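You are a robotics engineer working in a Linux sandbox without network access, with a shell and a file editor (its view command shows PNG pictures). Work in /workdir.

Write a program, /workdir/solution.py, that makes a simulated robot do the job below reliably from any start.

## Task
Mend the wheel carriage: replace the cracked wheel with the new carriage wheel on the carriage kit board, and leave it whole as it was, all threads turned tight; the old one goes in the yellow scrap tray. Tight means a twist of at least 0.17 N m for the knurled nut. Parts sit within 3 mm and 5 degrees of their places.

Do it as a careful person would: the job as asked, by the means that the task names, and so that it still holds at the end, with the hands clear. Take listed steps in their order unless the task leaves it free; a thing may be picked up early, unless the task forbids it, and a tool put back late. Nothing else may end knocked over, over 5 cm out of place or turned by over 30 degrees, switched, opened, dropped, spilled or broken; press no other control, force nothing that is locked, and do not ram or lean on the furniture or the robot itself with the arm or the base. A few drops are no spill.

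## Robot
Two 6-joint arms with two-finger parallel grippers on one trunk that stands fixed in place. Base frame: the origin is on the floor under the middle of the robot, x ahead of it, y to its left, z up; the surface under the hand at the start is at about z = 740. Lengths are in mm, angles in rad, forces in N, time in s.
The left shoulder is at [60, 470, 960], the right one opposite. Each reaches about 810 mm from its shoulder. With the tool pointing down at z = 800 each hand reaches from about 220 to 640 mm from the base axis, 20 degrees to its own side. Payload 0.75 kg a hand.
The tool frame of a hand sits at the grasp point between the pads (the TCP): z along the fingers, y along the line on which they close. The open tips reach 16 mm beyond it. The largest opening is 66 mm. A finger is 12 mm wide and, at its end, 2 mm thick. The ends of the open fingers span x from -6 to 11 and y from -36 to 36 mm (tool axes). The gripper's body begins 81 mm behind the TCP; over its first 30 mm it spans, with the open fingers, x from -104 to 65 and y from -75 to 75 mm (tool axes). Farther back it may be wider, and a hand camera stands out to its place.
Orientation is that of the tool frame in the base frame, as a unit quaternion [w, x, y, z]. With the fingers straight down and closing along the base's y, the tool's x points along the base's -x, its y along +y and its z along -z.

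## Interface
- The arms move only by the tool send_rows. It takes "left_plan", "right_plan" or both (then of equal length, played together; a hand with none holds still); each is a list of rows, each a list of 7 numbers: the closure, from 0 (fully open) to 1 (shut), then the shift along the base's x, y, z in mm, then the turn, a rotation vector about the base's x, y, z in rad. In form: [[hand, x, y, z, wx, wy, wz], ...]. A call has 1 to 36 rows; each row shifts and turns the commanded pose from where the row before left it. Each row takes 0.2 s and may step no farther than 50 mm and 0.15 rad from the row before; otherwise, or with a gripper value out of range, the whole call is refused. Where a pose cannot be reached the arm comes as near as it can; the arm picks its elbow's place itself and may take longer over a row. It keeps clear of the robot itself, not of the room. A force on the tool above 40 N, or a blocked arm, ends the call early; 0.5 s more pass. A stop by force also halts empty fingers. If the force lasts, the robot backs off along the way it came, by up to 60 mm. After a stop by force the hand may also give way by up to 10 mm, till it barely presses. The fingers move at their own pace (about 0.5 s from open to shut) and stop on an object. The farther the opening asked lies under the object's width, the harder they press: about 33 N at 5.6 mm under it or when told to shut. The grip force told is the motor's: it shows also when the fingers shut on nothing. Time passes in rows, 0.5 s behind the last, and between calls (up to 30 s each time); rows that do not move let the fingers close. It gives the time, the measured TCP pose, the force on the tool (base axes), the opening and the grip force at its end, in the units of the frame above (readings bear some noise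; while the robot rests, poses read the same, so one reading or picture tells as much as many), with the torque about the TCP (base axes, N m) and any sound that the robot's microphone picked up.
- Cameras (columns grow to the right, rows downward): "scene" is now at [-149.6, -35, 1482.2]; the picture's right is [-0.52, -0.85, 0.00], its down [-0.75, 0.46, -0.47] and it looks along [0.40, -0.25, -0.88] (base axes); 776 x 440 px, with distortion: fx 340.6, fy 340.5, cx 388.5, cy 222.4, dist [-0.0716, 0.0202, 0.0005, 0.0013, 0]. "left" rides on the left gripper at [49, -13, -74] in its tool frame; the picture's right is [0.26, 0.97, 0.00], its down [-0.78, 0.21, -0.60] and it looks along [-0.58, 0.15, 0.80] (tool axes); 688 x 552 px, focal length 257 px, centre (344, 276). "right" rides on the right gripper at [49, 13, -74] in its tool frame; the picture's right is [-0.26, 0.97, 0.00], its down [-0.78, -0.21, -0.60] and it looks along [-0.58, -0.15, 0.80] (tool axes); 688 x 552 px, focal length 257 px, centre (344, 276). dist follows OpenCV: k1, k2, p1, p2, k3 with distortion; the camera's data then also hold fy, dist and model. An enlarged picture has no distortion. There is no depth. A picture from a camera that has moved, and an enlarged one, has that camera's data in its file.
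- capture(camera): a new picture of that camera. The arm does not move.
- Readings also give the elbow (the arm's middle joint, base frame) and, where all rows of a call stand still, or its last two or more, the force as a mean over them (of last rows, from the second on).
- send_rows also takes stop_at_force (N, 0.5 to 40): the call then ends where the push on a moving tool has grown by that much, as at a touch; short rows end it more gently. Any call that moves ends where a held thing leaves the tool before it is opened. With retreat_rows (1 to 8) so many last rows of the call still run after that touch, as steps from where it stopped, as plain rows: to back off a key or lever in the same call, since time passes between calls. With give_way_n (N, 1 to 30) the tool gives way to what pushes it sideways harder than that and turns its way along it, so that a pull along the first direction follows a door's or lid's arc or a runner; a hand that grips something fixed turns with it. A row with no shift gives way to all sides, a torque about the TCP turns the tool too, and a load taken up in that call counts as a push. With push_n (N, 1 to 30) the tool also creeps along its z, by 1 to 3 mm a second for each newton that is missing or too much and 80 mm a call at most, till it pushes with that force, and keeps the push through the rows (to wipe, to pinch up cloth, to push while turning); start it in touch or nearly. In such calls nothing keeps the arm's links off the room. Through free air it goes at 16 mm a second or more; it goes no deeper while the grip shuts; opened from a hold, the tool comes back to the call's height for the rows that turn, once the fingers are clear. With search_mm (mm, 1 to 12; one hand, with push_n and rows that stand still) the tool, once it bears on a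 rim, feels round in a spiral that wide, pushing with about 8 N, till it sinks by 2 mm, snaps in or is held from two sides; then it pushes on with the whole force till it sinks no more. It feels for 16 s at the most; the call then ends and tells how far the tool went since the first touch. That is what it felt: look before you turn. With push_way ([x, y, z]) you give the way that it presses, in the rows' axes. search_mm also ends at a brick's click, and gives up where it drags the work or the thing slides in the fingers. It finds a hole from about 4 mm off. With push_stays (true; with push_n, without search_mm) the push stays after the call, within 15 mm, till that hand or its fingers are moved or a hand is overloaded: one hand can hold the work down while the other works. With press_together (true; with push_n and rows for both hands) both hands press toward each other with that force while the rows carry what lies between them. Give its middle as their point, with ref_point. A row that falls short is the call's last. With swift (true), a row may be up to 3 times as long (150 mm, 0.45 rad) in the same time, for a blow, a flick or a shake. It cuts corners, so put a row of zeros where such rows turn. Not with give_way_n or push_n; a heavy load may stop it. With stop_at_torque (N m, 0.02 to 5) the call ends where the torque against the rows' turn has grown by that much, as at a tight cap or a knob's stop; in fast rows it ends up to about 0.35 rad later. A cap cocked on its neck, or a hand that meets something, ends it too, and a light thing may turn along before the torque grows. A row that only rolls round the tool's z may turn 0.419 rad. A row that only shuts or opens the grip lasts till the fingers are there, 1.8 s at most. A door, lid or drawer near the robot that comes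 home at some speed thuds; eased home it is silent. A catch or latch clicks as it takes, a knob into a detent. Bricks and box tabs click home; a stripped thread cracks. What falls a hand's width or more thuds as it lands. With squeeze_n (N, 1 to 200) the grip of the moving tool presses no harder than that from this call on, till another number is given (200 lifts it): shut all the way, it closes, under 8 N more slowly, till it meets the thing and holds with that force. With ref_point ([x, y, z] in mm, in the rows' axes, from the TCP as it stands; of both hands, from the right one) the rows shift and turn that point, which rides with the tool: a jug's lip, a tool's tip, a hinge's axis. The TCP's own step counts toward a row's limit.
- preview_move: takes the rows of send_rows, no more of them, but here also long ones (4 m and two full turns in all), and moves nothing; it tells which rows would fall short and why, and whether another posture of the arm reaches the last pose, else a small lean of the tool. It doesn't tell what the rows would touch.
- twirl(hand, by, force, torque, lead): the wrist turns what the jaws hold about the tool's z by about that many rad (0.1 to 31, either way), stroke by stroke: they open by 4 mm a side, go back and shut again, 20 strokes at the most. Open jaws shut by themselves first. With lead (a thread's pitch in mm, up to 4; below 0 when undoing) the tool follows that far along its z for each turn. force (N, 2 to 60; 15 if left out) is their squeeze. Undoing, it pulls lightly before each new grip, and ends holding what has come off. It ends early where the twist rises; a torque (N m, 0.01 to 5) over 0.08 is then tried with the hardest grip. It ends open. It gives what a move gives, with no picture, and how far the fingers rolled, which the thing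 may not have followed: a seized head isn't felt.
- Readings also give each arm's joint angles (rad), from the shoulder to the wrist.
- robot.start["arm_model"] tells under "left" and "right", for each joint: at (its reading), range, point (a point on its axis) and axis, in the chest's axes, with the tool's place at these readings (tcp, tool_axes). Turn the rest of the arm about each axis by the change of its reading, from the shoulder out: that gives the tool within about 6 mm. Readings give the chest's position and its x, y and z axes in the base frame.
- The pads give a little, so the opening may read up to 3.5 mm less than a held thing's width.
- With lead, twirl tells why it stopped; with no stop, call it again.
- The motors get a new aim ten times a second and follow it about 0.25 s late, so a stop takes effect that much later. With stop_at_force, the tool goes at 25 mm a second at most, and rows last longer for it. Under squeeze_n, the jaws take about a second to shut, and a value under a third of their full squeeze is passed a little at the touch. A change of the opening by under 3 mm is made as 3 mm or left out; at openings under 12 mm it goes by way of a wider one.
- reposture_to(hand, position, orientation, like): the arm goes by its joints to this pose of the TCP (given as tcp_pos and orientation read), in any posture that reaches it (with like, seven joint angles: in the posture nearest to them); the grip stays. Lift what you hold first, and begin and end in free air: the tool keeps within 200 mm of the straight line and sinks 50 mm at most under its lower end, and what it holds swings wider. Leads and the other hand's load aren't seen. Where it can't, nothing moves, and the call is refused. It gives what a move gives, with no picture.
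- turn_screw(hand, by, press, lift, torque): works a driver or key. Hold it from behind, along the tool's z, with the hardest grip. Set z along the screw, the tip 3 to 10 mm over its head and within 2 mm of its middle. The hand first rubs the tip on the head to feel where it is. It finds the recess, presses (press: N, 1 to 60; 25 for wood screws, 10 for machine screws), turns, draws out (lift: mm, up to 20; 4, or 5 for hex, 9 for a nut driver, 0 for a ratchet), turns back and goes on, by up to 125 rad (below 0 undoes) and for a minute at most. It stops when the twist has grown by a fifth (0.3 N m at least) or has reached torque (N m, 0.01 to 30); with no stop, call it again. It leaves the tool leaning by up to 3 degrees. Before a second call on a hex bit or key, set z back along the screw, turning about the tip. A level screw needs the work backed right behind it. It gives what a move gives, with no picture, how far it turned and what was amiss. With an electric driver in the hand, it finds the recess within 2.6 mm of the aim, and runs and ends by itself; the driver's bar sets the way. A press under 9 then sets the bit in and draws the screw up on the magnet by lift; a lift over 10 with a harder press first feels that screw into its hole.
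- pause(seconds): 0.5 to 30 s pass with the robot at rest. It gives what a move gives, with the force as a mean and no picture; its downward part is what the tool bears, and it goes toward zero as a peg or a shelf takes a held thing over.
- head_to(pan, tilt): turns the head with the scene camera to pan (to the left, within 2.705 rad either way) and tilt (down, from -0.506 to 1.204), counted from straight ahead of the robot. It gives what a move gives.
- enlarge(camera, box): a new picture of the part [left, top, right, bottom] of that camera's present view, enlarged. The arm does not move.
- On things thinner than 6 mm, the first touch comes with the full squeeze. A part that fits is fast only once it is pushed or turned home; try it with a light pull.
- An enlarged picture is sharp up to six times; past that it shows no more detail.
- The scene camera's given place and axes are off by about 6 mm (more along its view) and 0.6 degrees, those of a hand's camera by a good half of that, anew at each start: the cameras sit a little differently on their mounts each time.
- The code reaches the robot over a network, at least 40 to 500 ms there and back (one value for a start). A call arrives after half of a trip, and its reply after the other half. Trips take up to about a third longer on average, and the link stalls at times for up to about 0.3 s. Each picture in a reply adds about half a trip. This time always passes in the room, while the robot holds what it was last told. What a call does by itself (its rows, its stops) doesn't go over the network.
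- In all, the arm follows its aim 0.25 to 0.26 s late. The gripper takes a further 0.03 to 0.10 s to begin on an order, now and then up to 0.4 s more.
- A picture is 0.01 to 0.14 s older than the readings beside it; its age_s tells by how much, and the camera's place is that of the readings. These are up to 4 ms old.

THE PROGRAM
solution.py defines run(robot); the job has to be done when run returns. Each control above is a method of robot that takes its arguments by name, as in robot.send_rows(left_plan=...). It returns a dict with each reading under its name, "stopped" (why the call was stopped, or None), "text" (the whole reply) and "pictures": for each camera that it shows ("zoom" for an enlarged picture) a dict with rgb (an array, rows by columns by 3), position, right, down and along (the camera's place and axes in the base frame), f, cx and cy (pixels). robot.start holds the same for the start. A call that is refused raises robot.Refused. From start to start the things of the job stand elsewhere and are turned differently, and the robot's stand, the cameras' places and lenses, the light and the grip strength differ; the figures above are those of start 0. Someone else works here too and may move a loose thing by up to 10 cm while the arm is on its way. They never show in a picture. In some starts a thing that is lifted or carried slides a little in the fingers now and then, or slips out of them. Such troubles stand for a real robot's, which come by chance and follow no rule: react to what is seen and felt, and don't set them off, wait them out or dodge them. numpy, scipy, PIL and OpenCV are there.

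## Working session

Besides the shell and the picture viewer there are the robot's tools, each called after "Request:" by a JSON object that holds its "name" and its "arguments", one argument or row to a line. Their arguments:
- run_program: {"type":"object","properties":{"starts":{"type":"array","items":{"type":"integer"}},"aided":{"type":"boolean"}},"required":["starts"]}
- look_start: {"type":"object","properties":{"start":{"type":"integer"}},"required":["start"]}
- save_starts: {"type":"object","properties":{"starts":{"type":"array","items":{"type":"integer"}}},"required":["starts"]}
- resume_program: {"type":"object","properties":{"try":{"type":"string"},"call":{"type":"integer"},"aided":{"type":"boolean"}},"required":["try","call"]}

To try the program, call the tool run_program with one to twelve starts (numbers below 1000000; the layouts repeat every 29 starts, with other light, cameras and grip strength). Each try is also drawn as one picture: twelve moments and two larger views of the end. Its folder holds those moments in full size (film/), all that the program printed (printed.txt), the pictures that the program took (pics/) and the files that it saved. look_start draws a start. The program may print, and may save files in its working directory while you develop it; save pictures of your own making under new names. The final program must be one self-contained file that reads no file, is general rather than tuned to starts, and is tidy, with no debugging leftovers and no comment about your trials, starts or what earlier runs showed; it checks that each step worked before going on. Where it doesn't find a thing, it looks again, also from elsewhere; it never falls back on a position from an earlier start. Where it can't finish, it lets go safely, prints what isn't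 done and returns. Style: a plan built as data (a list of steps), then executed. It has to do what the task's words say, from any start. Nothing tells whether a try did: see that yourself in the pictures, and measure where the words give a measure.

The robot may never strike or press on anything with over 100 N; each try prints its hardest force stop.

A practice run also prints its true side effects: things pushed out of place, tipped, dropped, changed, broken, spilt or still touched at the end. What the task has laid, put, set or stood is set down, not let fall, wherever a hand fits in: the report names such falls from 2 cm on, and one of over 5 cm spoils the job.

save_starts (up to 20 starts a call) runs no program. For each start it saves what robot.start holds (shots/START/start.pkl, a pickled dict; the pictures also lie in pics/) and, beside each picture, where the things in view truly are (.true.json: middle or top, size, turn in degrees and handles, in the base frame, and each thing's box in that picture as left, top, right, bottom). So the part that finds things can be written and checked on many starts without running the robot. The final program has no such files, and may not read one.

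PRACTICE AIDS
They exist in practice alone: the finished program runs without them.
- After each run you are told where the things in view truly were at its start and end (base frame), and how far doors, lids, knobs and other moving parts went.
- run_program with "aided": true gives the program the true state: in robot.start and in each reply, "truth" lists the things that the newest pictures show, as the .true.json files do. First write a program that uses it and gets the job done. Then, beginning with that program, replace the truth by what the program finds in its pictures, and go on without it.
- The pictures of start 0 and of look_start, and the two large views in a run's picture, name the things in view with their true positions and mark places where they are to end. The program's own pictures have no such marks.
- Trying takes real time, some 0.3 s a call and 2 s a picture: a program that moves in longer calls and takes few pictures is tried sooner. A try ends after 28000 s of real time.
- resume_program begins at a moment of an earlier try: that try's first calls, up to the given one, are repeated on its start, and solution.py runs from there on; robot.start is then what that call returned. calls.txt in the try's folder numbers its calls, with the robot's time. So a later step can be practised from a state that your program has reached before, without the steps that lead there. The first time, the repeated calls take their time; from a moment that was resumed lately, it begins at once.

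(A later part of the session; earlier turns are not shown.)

View /workdir/v/a.png

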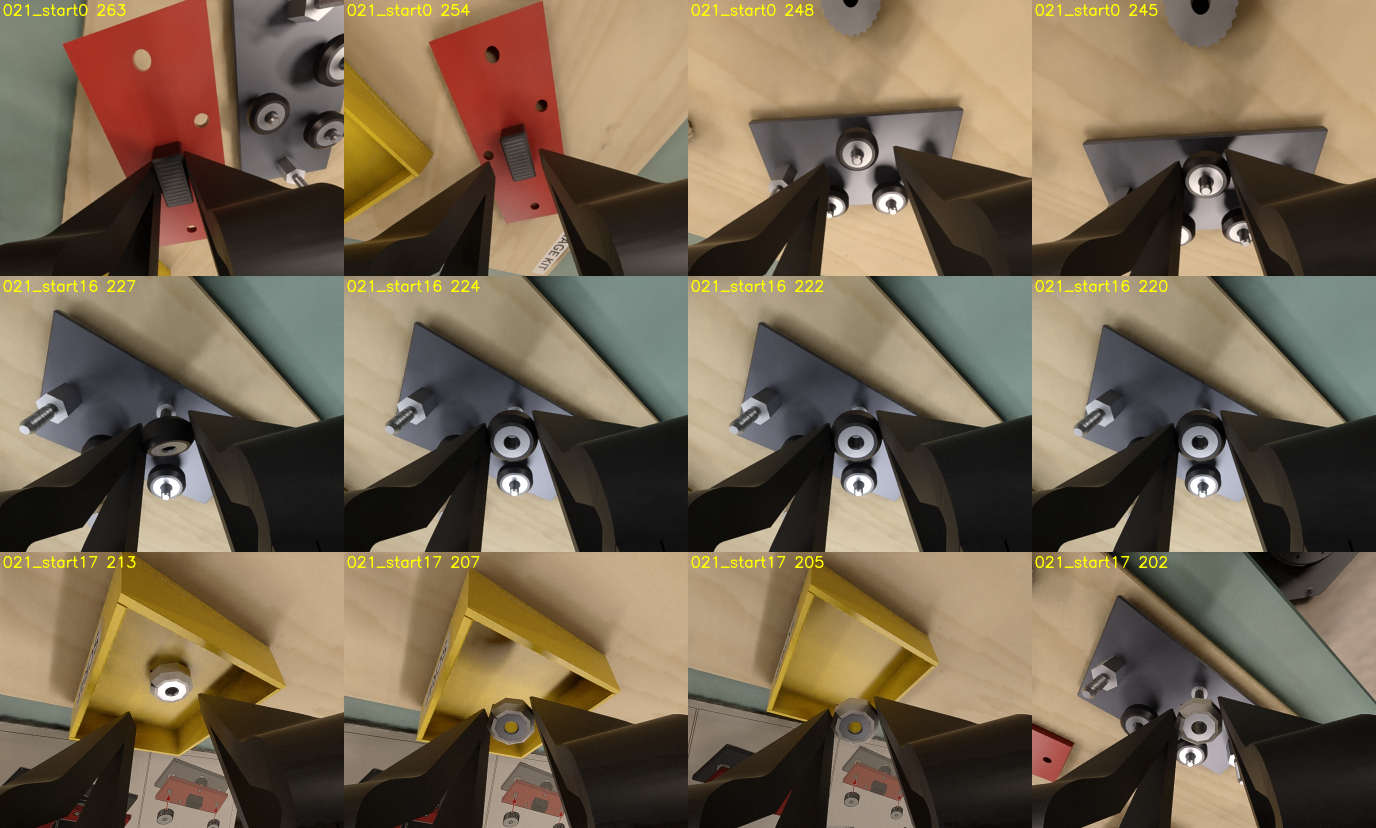

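```bash
cd /workdir; cat src/a_head.py src/b_arm.py
```

```text
"""Mend the wheel carriage: undo its nuts, lift the cover, swap the cracked wheel, close it again.

Lengths are in mm, angles in rad, poses are 4 x 4 matrices in the base frame.
"""
from collections import namedtuple

import cv2
import numpy as np
from scipy.spatial.transform import Rotation


class Trouble(Exception):
    """A step did not work out."""


# ---------------------------------------------------------------- poses

def turn(vector):
    return Rotation.from_rotvec(vector).as_matrix()


def turn_of(matrix):
    return Rotation.from_matrix(matrix).as_rotvec()


def pose(place=(0, 0, 0), axes=np.eye(3)):
    matrix = np.eye(4)
    matrix[:3, :3], matrix[:3, 3] = axes, place
    return matrix


def level(place, yaw=0.0):
    return pose(place, turn([0, 0, yaw]))


def inverse(frame):
    return pose(-frame[:3, :3].T @ frame[:3, 3], frame[:3, :3].T)


def at(frame, points):
    return np.asarray(points, float) @ frame[:3, :3].T + frame[:3, 3]


def raised(frame, height):
    return pose((0, 0, height)) @ frame


def yaw_of(frame):
    return np.arctan2(frame[1, 0], frame[0, 0])


def tilt_of(frame):
    return np.arccos(min(1.0, abs(frame[2, 2])))


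def wrap(angle):
    return (angle + np.pi) % (2 * np.pi) - np.pi


def norm(vector):
    return np.linalg.norm(vector, axis=-1)


def pointing_down(place, yaw):
    """Tool pose with the fingers straight down and the camera's side toward yaw."""
    return pose(place, turn([0, 0, yaw]) @ np.diag([1.0, -1.0, -1.0]))


# ---------------------------------------------------------------- arms

JOINTS = [0, 1, 3, 4, 5, 6]
FRICTION = np.array([5.5, 13.5, 8.0, 2.0, 2.0, 4.0]) * 1e-3
STIFFNESS = np.array([200.0, 220.0, 220.0, 80.0, 80.0, 16.0])
AIM_NOISE = np.array([1.2, 2.5, 4.5, 1.5, 2.5, 2.5]) * 1e-3
FULL_GAP, TIP, WRIST = 66.0, 15.4, 200.0
EASY_REACH, FULL_REACH = 555.0, 590.0


class Arm:
    """One arm, steered by its joints so that their sag and friction can be allowed for."""

    def __init__(self, robot, side):
        self.robot, self.side = robot, side
        start = robot.start
        model = start["arm_model"][side]
        chest = pose(start["chest position"], np.array(start["chest axes"]).T)
        self.home = chest @ pose(model["tcp"], turn(turn_of(np.array(model["tool_axes"]).T)))
        axes = (np.array(model["axis"]) @ chest[:3, :3].T)[JOINTS]
        self.senses = np.r_[np.ones(5), np.sign(axes[5] @ self.home[:3, 2])]
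        self.axes = axes * (self.senses / norm(axes))[:, None]
        self.zero = np.array(model["at"])[JOINTS] * self.senses
        self.pivots = at(chest, model["point"])[JOINTS]
        self.shoulder = self.pivots[1]
        self.skew, self.shift = np.eye(3), np.zeros(3)
        self.opening, self.mount = FULL_GAP, None
        self.read(start)
        self.aim = self.joints.copy()
        self.drag = np.c_[np.zeros(6), FRICTION]
        self.doubt = np.array([np.diag([4 * f * f, 0.03 * f * f]) for f in FRICTION])

    def forward(self, joints):
        frame, axes, pivots = np.eye(4), [], []
        for axis, pivot, angle in zip(self.axes, self.pivots, joints - self.zero):
            axes.append(frame[:3, :3] @ axis)
            pivots.append(at(frame, pivot))
            spin = turn(axis * angle)
            frame = frame @ pose(pivot - spin @ pivot, spin)
        tool = frame @ self.home
        return tool, np.vstack([np.cross(axes, tool[:3, 3] - pivots).T, np.transpose(axes)])

    def solve(self, goal, seed):
        joints = seed.copy()
        for _ in range(60):
            tool, jacobian = self.forward(joints)
            miss = np.r_[goal[:3, 3] - tool[:3, 3], turn_of(goal[:3, :3] @ tool[:3, :3].T)]
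            if norm(miss[:3]) < 1e-3 and norm(miss[3:]) < 1e-5:
                return joints
            step = np.linalg.solve(jacobian, miss)
            joints += step * min(1.0, 0.3 / np.abs(step).max())
        raise Trouble(f"the {self.side} arm does not reach {goal[:3, 3].round()}")

    def read(self, reply):
        value = lambda name: np.array(reply[f"{self.side}_{name}"], float)
        axes = Rotation.from_quat(np.roll(value("orientation"), -1)).as_matrix()
        self.told = pose(value("tcp_pos"), axes)
        self.joints = self.solve(self.told, value("joint angles")[JOINTS] * self.senses)
        self.gap = float(value("finger_gap"))
        self.force, self.torque = value("wrist_force"), value("torque")

    @property
    def tool(self):
        """The true pose of the tool, as far as the hand's camera has shown it."""
        return pose(self.told[:3, 3] + self.shift, self.skew @ self.told[:3, :3])

    def span(self, place):
        """How far out from the shoulder a place lies."""
        return norm((place - self.shoulder)[..., :2])

    def yaw_for(self, place, roll=0.0):
        """The tool's yaw over a place with the last joint at this angle."""
        return np.arctan2(*(self.shoulder - place)[1::-1]) - roll

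    def stance(self, place, yaw):
        """Tool pose with the finger tips at place: upright, or leaning where the arm is too short for that."""
        lean = np.arcsin(np.clip((self.span(place) - FULL_REACH) / (WRIST + TIP), 0, 0.65))
        axes = turn(np.cross(place - self.shoulder, [0, 0, lean / self.span(place)])) @ pointing_down(place, yaw)[:3, :3]
        return pose(place - TIP * axes[:, 2], axes)

    def joints_for(self, goal):
        told = pose(goal[:3, 3] - self.shift, self.skew.T @ goal[:3, :3])
        joints = self.solve(told, self.joints)
        joints[5] = wrap(joints[5])
        return joints

    def send(self, aims, **options):
        """Play joint aims, one a row."""
        for first in range(0, len(aims), 36):
            rows, last = [], self.forward(self.aim)[0]
            for self.aim in aims[first:first + 36]:
                frame = self.forward(self.aim)[0]
                shift, spin = frame[:3, 3] - last[:3, 3], turn_of(frame[:3, :3] @ last[:3, :3].T)
                rows.append([float(x) for x in (1 - self.opening / FULL_GAP, *shift, *spin)])
                last = frame
            reply = self.robot.send_rows(**{self.side + "_plan": rows}, **options)
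            self.read(reply)
            if reply["stopped"]:
                self.aim = self.joints.copy()
                if "stop_at_torque" not in options:
                    raise Trouble(f"the {self.side} arm was stopped: {reply['stopped']}")
        return reply

    def reposture(self, goal):
        """Go to goal by the robot's own means, which also makes the commanded pose known exactly."""
        joints = self.joints_for(goal)
        told = self.forward(joints)[0]
        orientation = np.roll(Rotation.from_matrix(told[:3, :3]).as_quat(), 1)
        like = np.insert(joints * self.senses, 2, 0)
        self.read(self.robot.reposture_to(hand=self.side, position=told[:3, 3].tolist(),
                                          orientation=orientation.tolist(), like=like.tolist()))
        self.aim = joints

    def follow(self, path, free=True):
        """Follow joint values, each aim led by its joint's friction, and come to rest unstrained."""
        sag, friction = self.drag.T
        ways = np.sign(np.diff(path, axis=0)) * (np.ptp(path, axis=0) > 0.5 * AIM_NOISE)
        aims = path[1:] + sag + ways * friction
        self.send([path[0] + sag + 0.7 * ways[0] * friction, *aims, aims[-1], aims[-1], path[-1] + sag])
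        if free:
            self.learn(path, ways[-1], aims[-1])

    def learn(self, path, ways, edge):
        """Update each joint's sag and friction from where it stopped."""
        travel = np.abs(path[-1] - path[0])
        for j, way in enumerate(ways):
            self.doubt[j] += np.diag([1.0, 0.02]) * FRICTION[j] ** 2 * (0.002 + (2 * travel[1:3].max()) ** 2)
            if way:
                seen = np.array([1.0, way])
                gain = self.doubt[j] @ seen / (seen @ self.doubt[j] @ seen + AIM_NOISE[j] ** 2)
                self.drag[j] += gain * (edge[j] - self.joints[j] - seen @ self.drag[j])
                self.doubt[j] -= np.outer(gain, seen @ self.doubt[j])

    def glide(self, goal, pace=25.0, free=True):
        """Go straight to goal, at most pace mm a row."""
        end = self.joints_for(goal)
        here, there = self.told[:3, 3], self.forward(end)[0][:3, 3]
        count = int(max(norm(there - here) / pace, np.abs(end - self.joints).max() / 0.09)) + 1
        path = []
        for part in np.linspace(0, 1, count + 1):
            joints = self.joints + part * (end - self.joints)
            path.append(self.solve(pose(here + part * (there - here), self.forward(joints)[0][:3, :3]), joints))
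        self.follow(np.array(path), free)

    def nudge(self, shift, spin=0.0, free=True):
        """Make a small move with the shoulder and the wrist alone; they stop most exactly."""
        jacobian = self.forward(self.joints)[1]
        step, used = np.zeros(6), [1, 3, 4, 5]
        step[used] = np.linalg.solve(jacobian[[0, 1, 2, 5]][:, used], [*shift, spin])
        self.follow(self.joints + np.linspace(0, 1, int(norm(shift) / 3) + 2)[:, None] * step, free)

    def reach(self, goal, within=1.0, pace=25.0):
        """Go to goal and correct till the tool is within so many mm of it sideways."""
        self.glide(goal, pace)
        for _ in range(5):
            miss = goal[:3, 3] - self.tool[:3, 3]
            if norm(miss * [1, 1, 0.7]) < within:
                break
            if norm(miss[:2]) > 2.5:
                self.glide(goal, pace)
            else:
                self.nudge(miss, wrap(yaw_of(goal) - yaw_of(self.tool)))

    def press(self, newtons):
        """Bear down with this force on what the tool touches."""
        sag, friction = self.drag.T
        strain = self.forward(self.joints)[1][2] * -newtons / 1000 / STIFFNESS
        strain[1] += np.sign(strain[1]) * friction[1]
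        self.send([self.joints + sag + 0.5 * strain, self.joints + sag + strain])

    def grip(self, opening):
        self.opening = opening
        self.send([self.aim])

    def roll(self, angle, pace=0.41, **options):
        """Turn the last joint alone to this angle."""
        angles = np.linspace(self.aim[5], angle, int(abs(angle - self.aim[5]) / pace) + 2)[1:]
        return self.send([np.r_[self.aim[:5], part] for part in angles], **options)
```

```bash
cd /workdir; cat src/c_vision.py src/d_parts.py
```

```text
# ---------------------------------------------------------------- seeing

WOOD = np.array([200.0, 170.0, 120.0], np.float32)
RED, GREY, YELLOW, LIGHT = np.array([[1, -1, 0], [-1, 0, 1], [0.5, 0.5, -1], [0.33, 0.33, 0.33]], np.float32)
DARK = np.array([-1, 0, 0.45], np.float32)

Shape = namedtuple("Shape", "points contrast solid")
Shape.__doc__ = "A convex body: its corners, the colour it has more of than its ground, and whether it hides others."
Kind = namedtuple("Kind", "shapes colours ground yaws")
Sighting = namedtuple("Sighting", "frame score edges spread")


def ramp(value, zero, one):
    return np.clip((value - zero) / (one - zero), 0, 1)


def square(middle, cells, cell):
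    steps = np.arange(-cells, cells + 1) * cell
    return np.stack(np.meshgrid(steps, steps, [0], indexing="ij"), -1)[:, :, 0] + middle


def colour_classes(image):
    """How well each pixel of a picture balanced on the board's wood fits each colour, from 0 to 1."""
    r, g, b = np.moveaxis(image / WOOD + 0.02, -1, 0)
    red = ramp((r - g) / (r + g), 0.07, 0.17)
    yellow = ramp((g - b) / (g + b), 0.14, 0.3) * (1 - red)
    dark = ramp(r + g, 0.85, 0.6) * (1 - red) * (1 - yellow)
    grey = ramp((r - b) / (r + b), -0.04, -0.11)
    wood = 1 - np.max([red, yellow, dark, grey], axis=0)
    return {"red": red, "yellow": yellow, "dark": dark, "grey": grey, "wood": wood,
            "not wood": 1 - wood, "not yellow": 1 - yellow}


class View:
    """A picture and the pose of its camera."""

    def __init__(self, picture, frame):
        rgb = cv2.GaussianBlur(np.asarray(picture["rgb"], np.float32)[..., :3], (0, 0), 0.8)
        r, g, b = np.moveaxis(rgb[::4, ::4], -1, 0)
        woody = (r > 90) & (g < 1.02 * r) & (g > 0.7 * r) & (b < 0.9 * g) & (b > 0.5 * g)
        self.image = rgb * WOOD / (np.median(rgb[::4, ::4][woody], axis=0) if woody.mean() > 0.02 else WOOD)
        self.focal, self.centre = picture["f"], np.array([picture["cx"], picture["cy"]]) - 0.5
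        self.frame = frame
        self.hidden = np.zeros(rgb.shape[:2], np.uint8)

    def local(self, points):
        return at(inverse(self.frame), points)

    def pixels(self, points):
        local = self.local(points)
        return self.centre + self.focal * local[..., :2] / np.maximum(local[..., 2:], 1)

    def scale(self, point):
        """Pixels per mm at a point."""
        return self.focal / max(self.local(point)[2], 20)

    def hull(self, points):
        pixels = self.pixels(points)
        order = cv2.convexHull(pixels.astype(np.float32), returnPoints=False)[:, 0]
        return order, pixels[order]

    def paint(self, mask, points, margin):
        outline = [np.clip(self.hull(points)[1], -2e4, 2e4).round().astype(np.int32)]
        cv2.fillPoly(mask, outline, 1)
        cv2.polylines(mask, outline, True, 1, max(1, int(2 * margin)))

    def hide(self, frame, shapes):
        for shape in shapes:
            if shape.solid:
                self.paint(self.hidden, at(frame, shape.points), 5)

    def sample(self, pixels):
        pixels = pixels.astype(np.float32)
        return cv2.remap(self.image, pixels[..., 0], pixels[..., 1], cv2.INTER_LINEAR, borderMode=cv2.BORDER_REPLICATE)

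    def shows(self, pixels, mask):
        pixels = pixels.astype(np.float32)
        return cv2.remap(mask, pixels[..., 0], pixels[..., 1], cv2.INTER_NEAREST, borderValue=1) == 0

    def plan(self, middle, cells, cell):
        """Colour classes on a level square round middle, indexed [x, y], and where they are in sight."""
        pixels = self.pixels(square(middle, cells, cell))
        return colour_classes(self.sample(pixels)), self.shows(pixels, self.hidden)

    def wooden_rectangle(self, middle):
        """The pose and half sizes of the largest stretch of wood at the level of middle."""
        classes, shown = self.plan(middle, 150, 3.0)
        wood = cv2.morphologyEx(((classes["wood"] > 0.5) & shown).astype(np.uint8), cv2.MORPH_OPEN, np.ones((5, 5)))
        count, labels, sizes, _ = cv2.connectedComponentsWithStats(wood, connectivity=4)
        if count < 2:
            raise Trouble("the board is not in sight")
        points = square(middle, 150, 3.0)[labels == 1 + np.argmax(sizes[1:, cv2.CC_STAT_AREA])]
        centre, size, angle = cv2.minAreaRect(points[:, :2].astype(np.float32))
        return level([*centre, middle[2]], np.radians(angle)), np.array(size) / 2

    def halo(self, frame, points, margin):
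        """Points in the plane of a convex body's foot that are seen just outside it, in its own frame."""
        local, eye = np.array(points), at(inverse(frame), self.frame[:3, 3])
        shadow = eye[:2] + (local[:, :2] - eye[:2]) * eye[2] / (eye[2] - local[:, 2:])
        corners = cv2.convexHull((shadow[:, None] + ring(margin, 0, count=8)[:, :2]).reshape(-1, 2).astype(np.float32))
        corners = np.vstack([corners[:, 0], corners[0]])
        run = np.r_[0, np.cumsum(norm(np.diff(corners, axis=0)))]
        marks = np.linspace(0, run[-1], 24, endpoint=False)
        return np.c_[np.interp(marks, run, corners[:, 0]), np.interp(marks, run, corners[:, 1]), 0 * marks]

    def search(self, kind, middle, radius, allowed=None):
        """The three level poses near middle at which the picture best has the kind's colours, with their scores."""
        body = np.vstack([shape.points for shape in kind.shapes])
        cell = 1.5 if len(kind.yaws) == 1 else 3.0
        stencils = [[*kind.colours, (kind.ground, self.halo(level(middle, yaw), body, 2.5 * cell))]
                    for yaw in kind.yaws]
        cells = int(radius / cell)
        border = int(max(norm(stencil[-1][1]).max() for stencil in stencils) / cell) + 2
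        layers, size = {}, 2 * cells + 1
        for colour, points in stencils[0]:
            for z in set(points[:, 2]):
                classes, shown = self.plan(middle + np.array([0, 0, z]), cells + border, cell)
                layers[colour, z] = cv2.blur(np.where(shown, classes[colour], np.float32(0.4)), (2, 2))
        scores = np.ones((len(stencils), size, size), np.float32)
        for score, stencil, yaw in zip(scores, stencils, kind.yaws):
            for colour, points in stencil:
                offsets = (at(level((0, 0, 0), yaw), points)[:, :2] / cell + 0.5).round().astype(int) + border
                score *= sum(layers[colour, z][i:i + size, j:j + size]
                             for (i, j), z in zip(offsets, points[:, 2])) / len(points)
        places = square(middle, cells, cell)
        best = scores.max(axis=0) * (allowed(places) if allowed else 1)
        found = []
        for _ in range(3):
            i, j = np.unravel_index(np.argmax(cv2.blur(best, (3, 3)) + best), best.shape)
            found.append((float(best[i, j]), level(places[i, j], kind.yaws[np.argmax(scores[:, i, j])])))
            best[norm(places - places[i, j]) < 0.5 * border * cell] = 0
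        return found

    def outline(self, frame, points):
        """Evenly spaced points of a convex body's outline, and their outward normals in the picture."""
        order, corners = self.hull(at(frame, points))
        sides = np.roll(corners, -1, axis=0) - corners
        lengths = norm(sides) + 1e-9
        ends = np.cumsum(lengths)
        marks = np.arange(2, ends[-1], max(4, ends[-1] / 400))
        side = np.searchsorted(ends, marks)
        part = 1 - (ends[side] - marks) / lengths[side]
        spots = points[order][side] + part[:, None] * (points[np.roll(order, -1)] - points[order])[side]
        normals = (sides[:, ::-1] * [1, -1] / lengths[:, None])[side]
        return spots, normals * np.sign(((corners[side] - corners.mean(axis=0)) * normals).sum(axis=1))[:, None]

    def edges(self, pixels, normals, contrast, reach):
        """Offsets along the normals to the nearest clear edge, and its strength."""
        steps = np.arange(-reach - 2, reach + 2.01, 0.5)
        lines = pixels[:, None] + steps[:, None] * normals[:, None]
        across = (normals[:, ::-1] * [-1, 1])[:, None]
        profile = sum(self.sample(lines + k * across) for k in (-1.5, 0, 1.5)) / 3
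        slope = (profile[:, :-6] - profile[:, 6:]) @ np.atleast_2d(contrast).T
        slope, steps = slope.max(axis=-1), steps[3:-3]
        peak = np.argmax((slope * np.exp(-0.5 * (steps / reach) ** 2))[:, 1:-1], axis=1) + 1
        before, top, after = (slope[np.arange(len(peak)), peak + k] for k in (-1, 0, 1))
        between = np.clip(0.5 * (before - after) / np.minimum(before - 2 * top + after, -1e-6), -1, 1)
        return steps[peak] + 0.5 * between, top

    def match(self, frame, shapes, reach):
        """Rows of: outline point, normal, pixel of the edge found there, weight."""
        mask, rows = self.hidden.copy(), [np.zeros((0, 8))]
        for shape in shapes:
            if shape.contrast is not None:
                spots, normals = self.outline(frame, shape.points)
                pixels = self.pixels(at(frame, spots))
                shown = self.shows(pixels[None], mask)[0] if len(pixels) else []
                if np.any(shown):
                    offsets, strength = self.edges(pixels[shown], normals[shown], shape.contrast, reach)
                    weight = ramp(strength, 0, max(0.6 * np.percentile(strength, 70), 14)) ** 2 * (strength > 6)
                    rows.append(np.c_[spots[shown], normals[shown],
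                                      pixels[shown] + offsets[:, None] * normals[shown], weight])
            if shape.solid:
                self.paint(mask, at(frame, shape.points), 3 + reach / 3)
        return np.vstack(rows)

    def fit(self, guess, shapes, spread, reach):
        """Move the shapes from guess till their outlines lie on the picture's edges, sought reach mm far."""
        frame, prior, scale = guess, np.diag(1 / np.square(spread)), self.scale(guess[:3, 3])
        for span in np.geomspace(max(reach * scale, 3.5), 3, 5):
            rows = self.match(frame, shapes, span)
            if len(rows) < 12:
                return Sighting(guess, 0.0, 0, np.array(spread))
            spots, normals, targets, weight = rows[:, :3], rows[:, 3:5], rows[:, 5:7], rows[:, 7]
            for narrowing in np.linspace(1.2, 0.5, 5):
                local = self.local(at(frame, spots))
                miss = ((self.pixels(at(frame, spots)) - targets) * normals).sum(axis=1)
                trust = weight * ramp((miss / max(1.8, span * narrowing)) ** 2, 1, 0) ** 2 / (4 + span ** 2 / 2)
                pull = np.c_[normals, -(normals * local[:, :2]).sum(axis=1) / local[:, 2]] * self.focal / local[:, 2:]
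                pull = pull @ self.frame[:3, :3].T @ frame[:3, :3]
                jacobian, moved = np.c_[pull, np.cross(spots, pull)], inverse(guess) @ frame
                information = jacobian.T * trust @ jacobian + prior
                step = np.linalg.solve(information, -jacobian.T * trust @ miss
                                       - prior @ np.r_[moved[:3, 3], turn_of(moved[:3, :3])])
                frame = frame @ pose(step[:3], turn(step[3:]))
        miss = ((self.pixels(at(frame, spots)) - targets) * normals).sum(axis=1)
        good = (np.abs(miss) < max(1.5, 0.35 * scale)) & (weight > 0.2)
        return Sighting(frame, good.mean(), good.sum(), np.sqrt(np.diag(np.linalg.inv(information))))


# ---------------------------------------------------------------- the parts, each measured from its foot

BOARD = 752.0
STUDS = [(-48.0, 0.0), (48.0, 0.0)]
PINS = [(0.0, -19.0), (-20.0, 18.0), (20.0, 18.0)]
WHEEL_SEAT, COVER_SEAT, NUT_SEAT, PIN_TOP, STUD_TOP, PEG_SEAT = 15.0, 27.0, 33.0, 33.5, 48.0, 8.0
TRAY_FLOOR = 4.0
MOUNTS = {"left": pose([48.6, -12.9, -74.3], turn([-0.5438, -0.4185, 1.2639])),
          "right": pose([48.6, 12.9, -74.3], turn([-0.4487, -0.5821, 1.7596]))}


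def slab(x, y, *heights):
    return np.array([(i * x, j * y, z) for z in heights for i in (-1, 1) for j in (-1, 1)], float)


def ring(radius, z, middle=(0, 0), count=48):
    angles = np.arange(count) * 2 * np.pi / count
    return np.c_[middle[0] + radius * np.cos(angles), middle[1] + radius * np.sin(angles), np.full(count, z)]


def fence(x, y, z):
    """Points along the sides of a rectangle."""
    return np.array([(i * x, j * y, z) for i in np.linspace(-1, 1, 7) for j in np.linspace(-1, 1, 5)
                     if max(abs(i), abs(j)) == 1], float)


def placed(shapes, x, y, z):
    return [shape._replace(points=shape.points + [x, y, z]) for shape in shapes]


def finger_shapes(gap):
    tip = np.array([(8.64, 0, TIP), (-1.18, 0, TIP), (8.64, 1.83, TIP), (-1.18, 1.83, TIP)])
    root = np.array([(15.77, 3.34, -20), (-13.56, 3.34, -20), (15.77, 17.15, -20), (-13.56, 17.15, -20)])
    sides = [(np.vstack([tip, tip + (root - tip) * far]) + [0, gap / 2 - 0.08, 0]) * [1, side, 1]
             for far in (1, 1.8) for side in (-1, 1)]
    return ([Shape(points, -LIGHT, False) for points in sides[:2]], [Shape(points, None, True) for points in sides[2:]])


HALF_TURN, WHOLE_TURN = np.arange(0, np.pi, 0.1), np.arange(0, 2 * np.pi, 0.1)
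NUT = Kind([Shape(ring(3.3, 14, count=24), -LIGHT, False), Shape(ring(12.2, 14), GREY, False),
                   Shape(np.vstack([ring(12.5, 0), ring(12.5, 14)]), None, True)],
           [("grey", np.vstack([ring(7, 14, count=6), ring(10, 14, count=12)]))], "wood", [0])
COVER = Kind([Shape(slab(14, 7, 6, 20.5), None, True),
                       *(Shape(ring(2.96, 6, pin, 24), -RED, False) for pin in PINS),
                       Shape(slab(60, 26, 0, 6), RED, True)],
             [("red", np.vstack([slab(28, 20, 6), slab(8, 22, 6), slab(38, 21, 6), slab(56, 22, 6), slab(27, 5, 6)]))],
             "wood", HALF_TURN)
PLATE = Kind([Shape(slab(61.8, 33.76, 2.7, 7.44), [DARK, GREY], True)], [("not wood", fence(58, 30, 7))],
             "wood", HALF_TURN)
TYRE = np.vstack([ring(10.7, 0), ring(11.9, 5.5), ring(10.7, 11)])
WHEEL = Kind([Shape(ring(8.07, 10.7), LIGHT, False), Shape(TYRE, -LIGHT, True)],
             [("grey", ring(5.5, 11, count=10)), ("dark", ring(10.8, 7, count=12))], "wood", [0])
CRACKED = Kind([Shape(ring(7.55, 11.1), [GREY, LIGHT], False), Shape(TYRE, [LIGHT, -LIGHT], True)],
               [("grey", ring(5.2, 11, count=10)), ("wood", ring(10, 11, count=12))], "wood", [0])
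POSTS = [Shape(np.vstack([ring(3, z, middle, 12) for z in (COVER_SEAT, top)]), None, True)
         for middles, top in ((STUDS, STUD_TOP), (PINS, PIN_TOP)) for middle in middles]
SPACERS = [shape for stud in STUDS for shape in (
    Shape(ring(7.1, COVER_SEAT, stud, 6), LIGHT, False),
    Shape(np.vstack([ring(7.5, z, stud, 12) for z in (7, COVER_SEAT)]), None, True))]
TRAY = Kind([Shape(slab(45, 40, 0, 26), YELLOW, True)],
            [("yellow", np.vstack([fence(41, 36, 26), fence(25, 20, 26)]))], "not yellow", HALF_TURN)



Part = namedtuple("Part", "kind half height width tips post")
Part.__doc__ = """Half its length and breadth, its height, the width that the fingers close on, how high over
its foot their tips grip it, and how high the post that it goes on stands over the board."""
PARTS = {"first nut": Part(NUT, (12, 12), 14, 24, 3.5, STUD_TOP),
         "second nut": Part(NUT, (12, 12), 14, 24, 3.5, STUD_TOP),
         "cover": Part(COVER, (60, 26), 21, 14, 9, STUD_TOP),
         "cracked wheel": Part(CRACKED, (12, 12), 11, 24, 2, PIN_TOP),
         "new wheel": Part(WHEEL, (12, 12), 22, 24, 2, PIN_TOP),
         "carriage": Part(PLATE, (62, 34), 48, 14, 36, 0),
         "tray": Part(TRAY, (45, 40), 26, 0, 0, 0)}
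NUTS = ("first nut", "second nut")
```

```bash
cd /workdir; cat src/e_bench.py src/f_hands.py
```

```text
# ---------------------------------------------------------------- where things are

def footprint(name):
    length, breadth = PARTS[name].half
    return np.array([(i * length, j * breadth, 0) for i in np.linspace(-1, 1, 7) for j in np.linspace(-1, 1, 5)])


def oblong(name):
    return PARTS[name].half[0] > PARTS[name].half[1]


class Bench:
    """The board, the poses of the things lying on it, and those of the parts on the carriage in its frame."""

    def __init__(self):
        self.board, self.board_half, self.places = None, None, {}
        self.seats = {"first nut": (*STUDS[0], NUT_SEAT), "second nut": (*STUDS[1], NUT_SEAT),
                      "cover": (0, 0, COVER_SEAT),
                      "cracked wheel": (*PINS[0], WHEEL_SEAT), "new wheel": (*PINS[0], WHEEL_SEAT)}
        self.fitted = {name: pose(seat) for name, seat in self.seats.items() if name != "new wheel"}

    def place(self, name):
        return self.places["carriage"] @ self.fitted[name] if name in self.fitted else self.places[name]

    def kind(self, name, blank=None):
        """How a thing looks at present; the blank part of the carriage only hides what is behind it."""
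        if name != "carriage":
            return PARTS[name].kind

        def shapes_of(*parts):
            return [shape._replace(contrast=None) if part == blank else shape for part in parts if part in self.fitted
                    for shape in placed(PARTS[part].kind.shapes, *self.fitted[part][:3, 3])]

        if "cover" in self.fitted:
            return Kind(shapes_of(*NUTS, "cover") + PLATE.shapes,
                        [("red", COVER.colours[0][1] + [0, 0, COVER_SEAT]), *PLATE.colours], "wood", HALF_TURN)
        sound = [WHEEL.shapes[0], Shape(TYRE, None, True)]
        wheels = [shape for pin in PINS if pin != self.seats["new wheel"][:2]
                  for shape in placed(sound, *pin, WHEEL_SEAT)]
        return Kind(POSTS + SPACERS + wheels + shapes_of("cracked wheel", "new wheel") + PLATE.shapes,
                    PLATE.colours, "wood", HALF_TURN)

    def gap(self, name, points):
        """How far points lie from a thing, seen from above; below zero within it."""
        beyond = np.abs(at(inverse(self.places[name]), points)[..., :2]) - PARTS[name].half
        return norm(np.maximum(beyond, 0)) + np.minimum(beyond.max(axis=-1), 0)

    def inset(self, points):
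        """How far inside the board's rim points lie."""
        return (self.board_half - np.abs(at(inverse(self.board), points)[..., :2])).min(axis=-1)

    def tallest(self, points, without):
        return max([PARTS[name].height for name in self.places
                    if name != without and self.gap(name, points).min() < 18], default=0)

    def free_spot(self, name, near, arms, reach, handles=((0, 0, 0),), turns=(0,)):
        """The cost and pose of the best spot on the board near a pose, where these arms reach the thing's handles."""
        spots, choices = square([*near[:2, 3], BOARD], 45, 6.0).reshape(-1, 1, 3), []
        for angle in turns:
            turned = level((0, 0, 0), yaw_of(near) + angle)
            outline, room = spots + at(turned, footprint(name)), 22 if oblong(name) else 32
            lacks = [room - self.gap(other, outline) for other in self.places if other != name]
            lacks += [22 - self.inset(outline)] + [arm.span(spots + at(turned, handles)) - reach for arm in arms]
            cost = sum(np.maximum(lack.max(axis=1) + 3, 3) ** 2 - 9 for lack in lacks)
            cost += norm(spots[:, 0, :2] - near[:2, 3]) + 30 * abs(angle)
            choices.append((cost.min(), pose(spots[np.argmin(cost), 0]) @ turned))
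        return min(choices, key=lambda choice: choice[0])


# ---------------------------------------------------------------- looking, taking and putting

HAND_BOX, SCENE_BOX = [124, 30, 564, 383], [218, 125, 558, 318]
LOOSE = (20, 20, 10, 0.08, 0.08, 0.3)
LYING = (8, 8, 3, 0.015, 0.015, 0.2)
HELD = (4, 4, 4, 0.03, 0.03, 0.1)
ON_POST = (0.6, 0.6, 2, 0.005, 0.005, 0.1)


def flat(frame):
    return level(frame[:3, 3], yaw_of(frame))


class Hands:
    """The robot at the bench: one arm works at a time, the other is parked."""

    def __init__(self, robot):
        self.robot, self.bench = robot, Bench()
        self.arms = [Arm(robot, side) for side in ("left", "right")]
        self.arm, self.held, self.grasp = None, None, None

    def place(self, name):
        return self.arm.tool @ self.grasp if name == self.held else self.bench.place(name)

    def on_carriage(self, name):
        """Where a part is in the frame of the carriage."""
        return at(inverse(self.bench.places["carriage"]), self.place(name)[:3, 3])

    def nearest(self, name):
        return min(self.arms, key=lambda arm: arm.span(self.place(name)[:3, 3]))

    def park(self, arm):
        if arm.tool[2, 3] < BOARD + 115:
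            arm.glide(raised(arm.tool, BOARD + 125 - arm.tool[2, 3]))
        arm.reposture(pointing_down([250, np.sign(arm.shoulder[1]) * 400, 1000], np.pi))

    def use(self, arm):
        if self.arm not in (None, arm):
            self.park(self.arm)
        self.arm = arm
        if arm.mount is None:
            self.calibrate()

    def overview(self, pan=-0.08, tilt=0.93):
        self.robot.head_to(pan=pan, tilt=tilt)
        picture = self.robot.enlarge(camera="scene", box=SCENE_BOX)["pictures"]["zoom"]
        axes = turn(turn_of(np.array([picture["right"], picture["down"], picture["along"]]).T))
        return View(picture, pose(picture["position"], axes))

    def survey(self):
        for arm in self.arms:
            self.park(arm)
        view, bench = self.overview(), self.bench
        bench.board, bench.board_half = view.wooden_rectangle(np.array([420, -40, BOARD]))
        middle = bench.board[:3, 3]
        bench.places["carriage"] = view.search(bench.kind("carriage"), middle, 350)[0][1]
        bench.places["tray"] = view.search(TRAY, middle, 350)[0][1]
        apart = lambda places: (bench.gap("carriage", places) > 15) & (bench.inset(places) > 10)
        bench.places["new wheel"] = view.search(WHEEL, middle + [0, 0, PEG_SEAT], 350, apart)[0][1]

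    def look(self):
        arm = self.arm
        picture = self.robot.enlarge(camera=arm.side, box=HAND_BOX)["pictures"]["zoom"]
        edges, bodies = finger_shapes(arm.gap)
        if arm.mount is None:
            view = View(picture, MOUNTS[arm.side])
            fits = [view.fit(pose(shift), edges, (5, 5, 5, 0.002, 0.002, 0.002), 6)
                    for shift in [(0, 0, 0), (0, 4, 0), (0, -4, 0), (-3, 0, 5), (3, 0, -5)]]
            arm.mount = inverse(max(fits, key=lambda fit: fit.score).frame) @ MOUNTS[arm.side]
        view = View(picture, arm.tool @ arm.mount)
        view.hide(arm.tool, bodies)
        self.notes = []
        if self.held:
            place = self.measure(view, self.held, self.place(self.held), HELD)
            view.hide(place, PARTS[self.held].kind.shapes if self.held != "carriage" else [])
            self.grasp = inverse(arm.tool) @ place
        return view

    def measure(self, view, name, guess, spread, blank=None):
        fit = view.fit(guess, self.bench.kind(name, blank).shapes, spread, 4)
        self.notes.extend([name, '%.2f/%d' % (fit.score, fit.edges), (fit.frame - guess)[:3, 3], np.degrees(turn_of(fit.frame[:3, :3] @ guess[:3, :3].T)).round(1)])
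        if fit.score < 0.35:
            self.robot.say('see FAILED', *self.notes)
            raise Trouble(f"the {name} is not where it should be")
        return fit.frame

    def overhead(self, place):
        """A pose for looking at a place from above, with the camera on the shoulder's side."""
        arm = self.arm
        spot = arm.shoulder + (place - arm.shoulder) * min(arm.span(place) + 15, 565) / arm.span(place)
        return pointing_down([*spot[:2], BOARD + 125], arm.yaw_for(place))

    def pick_out(self, view, name, spread):
        """The best sighting of a thing within a hand's width of where it was."""
        kind, place = self.bench.kind(name), self.bench.places[name]
        score, guess = view.search(kind, place[:3, 3], 105)[0]
        turns = (0, np.pi) if oblong(name) else (0,)
        fits = [view.fit(guess @ level((0, 0, z), yaw), kind.shapes, spread, 6) for yaw in turns for z in (-spread[2] / 2, spread[2] / 2)]
        best = max(fits, key=lambda fit: fit.score)
        self.robot.say('pick', name, '%.2f' % score, np.array([f.score for f in fits]), best.edges, best.frame[:3, 3], 'moved', (best.frame - place)[:3, 3], 'yaw %.1f' % np.degrees(yaw_of(best.frame)))
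        if score < 0.3 or best.score < 0.5:
            raise Trouble(f"the {name} is not where it was")
        return best.frame

    def calibrate(self):
        """Correct the arm's readings by two sightings of the carriage, which stands level on the board."""
        arm, tools, frames = self.arm, [], []
        for side in (-40, 40):
            place = self.place("carriage")[:3, 3]
            self.travel(self.overhead(place + np.cross([0, 0, side / arm.span(place)], place - arm.shoulder)))
            frames.append(self.pick_out(self.look(), "carriage", LOOSE))
            tools.append(arm.tool[:3, 3])
            self.bench.places["carriage"] = level([*frames[-1][:2, 3], BOARD], yaw_of(frames[-1]))
        tilt = turn(np.cross(np.mean(frames, axis=0)[:3, 2], [0, 0, 1]))
        offsets = [tilt @ (frame[:3, 3] - tool) for frame, tool in zip(frames, tools)]
        moved, seen = complex(*(tools[1] - tools[0])[:2]), complex(*(offsets[0] - offsets[1])[:2])
        spin = np.angle(moved / seen) if abs(moved - seen) < 15 else 0.0
        place = tools[1] + turn([0, 0, spin]) @ offsets[1]
        arm.skew = turn([0, 0, spin]) @ tilt @ arm.skew
        arm.shift[2] += BOARD - place[2]
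        self.bench.places["carriage"] = level([*place[:2], BOARD], yaw_of(frames[1]) + spin)
        self.robot.say('calibrate', arm.side, np.degrees(turn_of(arm.skew)), arm.shift, abs(moved), abs(seen), place, np.degrees(yaw_of(frames[1]) + spin), self.robot.tr('plate'))

    def find(self, name, stand=None):
        """Look for a thing from overhead or from the pose that stand gives, and follow it if it was moved."""
        whole = "carriage" if name in self.bench.fitted else name
        for _ in range(3):
            before = self.bench.places[whole]
            self.travel(stand() if stand else self.overhead(self.place(name)[:3, 3]))
            self.bench.places[whole] = flat(self.pick_out(self.look(), whole, LYING))
            if norm((self.bench.places[whole] - before)[:2, 3]) < 25:
                break

    def see(self, name=None):
        """Measure from nearby how the held thing sits in the fingers, and where another is."""
        view, bench = self.look(), self.bench
        if name in bench.fitted:
            blank = None if name in ("cover", "cracked wheel") else name
            carriage = bench.places["carriage"] = self.measure(view, "carriage", flat(bench.places["carriage"]), LYING, blank)
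            if blank:
                guess = carriage @ pose((*bench.seats[name][:2], bench.fitted[name][2, 3]))
                bench.fitted[name] = inverse(carriage) @ self.measure(view, name, guess, ON_POST)
            self.notes += ['local', bench.fitted[name][:3, 3]]
        elif name:
            bench.places[name] = self.measure(view, name, flat(bench.places[name]), LYING)
            if self.held: self.notes += ['local', self.on_carriage(self.held)]
        self.robot.say('see', *self.notes)

    def travel(self, goal):
        """Go over what stands on the way, to goal or as far above it as that takes."""
        arm, below = self.arm, TIP + (PARTS[self.held].tips if self.held else 0)
        if self.held and oblong(self.held):
            swept = np.linspace(*(at(tool @ self.grasp, footprint(self.held)) for tool in (arm.tool, goal)), 20)
        else:
            swept = np.linspace(arm.tool[:3, 3], goal[:3, 3], 20)[:, None] + ring(15, 0, count=8)
        height = BOARD + self.bench.tallest(swept, self.held) + 8 + below
        if arm.tool[2, 3] < height - 3:
            arm.glide(raised(arm.tool, height - arm.tool[2, 3]))
        arm.glide(raised(goal, max(0, height - goal[2, 3])))

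    def grip_pose(self, name, roll=0.0):
        """The tool's pose for gripping a thing; a round one is gripped with the last joint at roll."""
        arm, place = self.arm, self.place(name)
        yaw = arm.yaw_for(place[:3, 3], roll)
        if oblong(name):
            yaw += wrap(2 * (yaw_of(place) - yaw)) / 2
        return arm.stance(at(place, [0, 0, PARTS[name].tips]), yaw)

    def close_in(self, name, roll=0.0):
        """Bring the open fingers round a thing."""
        arm = self.arm
        arm.opening = PARTS[name].width + 11
        self.find(name)
        above = lambda: raised(self.grip_pose(name, roll), 22)
        self.travel(above())
        arm.reach(above(), 2.0)
        self.see(name)
        if norm((above() - arm.tool)[:2, 3]) > 2:
            arm.reach(above(), 1.5)
        arm.reach(self.grip_pose(name, roll), 1.2, pace=8)
        self.centre_on(name, roll)

    def centre_on(self, name, roll):
        self.see(name)
        goal = self.grip_pose(name, roll)
        miss = (goal - self.arm.tool)[:3, 3]
        if tilt_of(self.arm.tool @ inverse(goal)) > 0.018:
            self.robot.say('straighten')
            self.arm.reach(goal, 1.2, pace=8)
        elif norm(miss) > 1.2:
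            self.arm.nudge(miss)

    def pinch(self, name):
        self.grasp = inverse(self.arm.tool) @ self.place(name)
        self.grasp[1, 3] = 0
        self.arm.grip(0)
        self.robot.say('pinch', name, self.arm.gap, self.grasp[:3, 3])
        if not -4 < self.arm.gap - PARTS[name].width < 2:
            raise Trouble(f"the fingers did not close on the {name}")
        self.held = name
        self.bench.fitted.pop(name, None)
        self.bench.places.pop(name, None)

    def release(self):
        """Open the fingers and note where the thing stays."""
        name, bench = self.held, self.bench
        if name in bench.seats and norm((self.on_carriage(name) - bench.seats[name])[:2]) < 4:
            bench.fitted[name] = inverse(bench.places["carriage"]) @ self.place(name)
        else:
            bench.places[name] = flat(self.place(name))
        self.held = None
        self.arm.grip(PARTS[name].width + 11)

    def lift(self):
        """Lift the held thing off its post or off the board."""
        height = self.place(self.held)[2, 3] - BOARD
        self.arm.nudge(np.array([0, 0, PARTS[self.held].post + 6 - height if height > 6 else 10]), free=False)
        self.see()

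    def take(self, name, roll=0.0):
        self.close_in(name, roll)
        self.pinch(name)
        self.lift()

    def hand_for(self, place, roll=0.0):
        """The tool's pose that brings the held thing to place."""
        if oblong(self.held):
            return place @ inverse(self.grasp)
        axes = self.arm.stance(place[:3, 3], self.arm.yaw_for(place[:3, 3], roll))[:3, :3]
        return pose(place[:3, 3] - axes @ self.grasp[:3, 3], axes)

    def lower(self, height):
        """Go down till the held thing's foot bears on something at this height."""
        for _ in range(2):
            above = self.place(self.held)[2, 3] - height
            if above > 0.5:
                self.arm.nudge(np.array([0, 0, -above - 1.5]), free=False)

    def put(self, place):
        """Set the held thing down."""
        arm, name = self.arm, self.held
        self.travel(raised(self.hand_for(place), 8))
        self.see()
        arm.reach(raised(self.hand_for(place), 7), 2.5)
        self.lower(place[2, 3])
        self.robot.say('put', name, (self.place(name) - place)[:3, 3], arm.force)
        self.release()
        self.bench.places[name][2, 3] = place[2, 3]
        arm.nudge(np.array([0, 0, 20.0]))
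        self.see(name)

    def slip_on(self, height, roll=0.0):
        """Lower the held part over its post till it rests at this height on the carriage."""
        arm, bench, name = self.arm, self.bench, self.held
        post, blind = PARTS[name].post, oblong(name)

        def target(z, aside=0.0):
            return bench.places["carriage"] @ pose(np.r_[bench.seats[name][:2], z] + [0, aside, 0])

        side = min((-75, 75), key=lambda y: arm.span(target(0, y)[:3, 3])) if blind else 0
        for _ in range(5):
            self.find("carriage", lambda: self.hand_for(target(STUD_TOP + 8, side), roll))
            self.travel(self.hand_for(target(post + 5), roll))
            arm.reach(self.hand_for(target(post + 5), roll), 1.5)
            for _ in range(6):
                self.see(None if blind else "carriage")
                miss = (target(post + 3) - self.place(name))[:3, 3]
                spin = wrap(yaw_of(target(0)) - yaw_of(self.place(name))) * blind
                self.robot.say('miss', miss, '%.2f' % np.degrees(spin))
                if norm(miss[:2]) + 48 * abs(spin) < 0.7:
                    break
                arm.nudge(miss, spin)
            self.lower(bench.places["carriage"][2, 3] + height)
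            self.robot.say('lowered', self.on_carriage(name), arm.force)
            if self.on_carriage(name)[2] < post - 4:
                self.see("carriage")
                if abs(self.on_carriage(name)[2] - height) < 2.5:
                    return
            self.lift()
        raise Trouble(f"the {name} does not go on")
```

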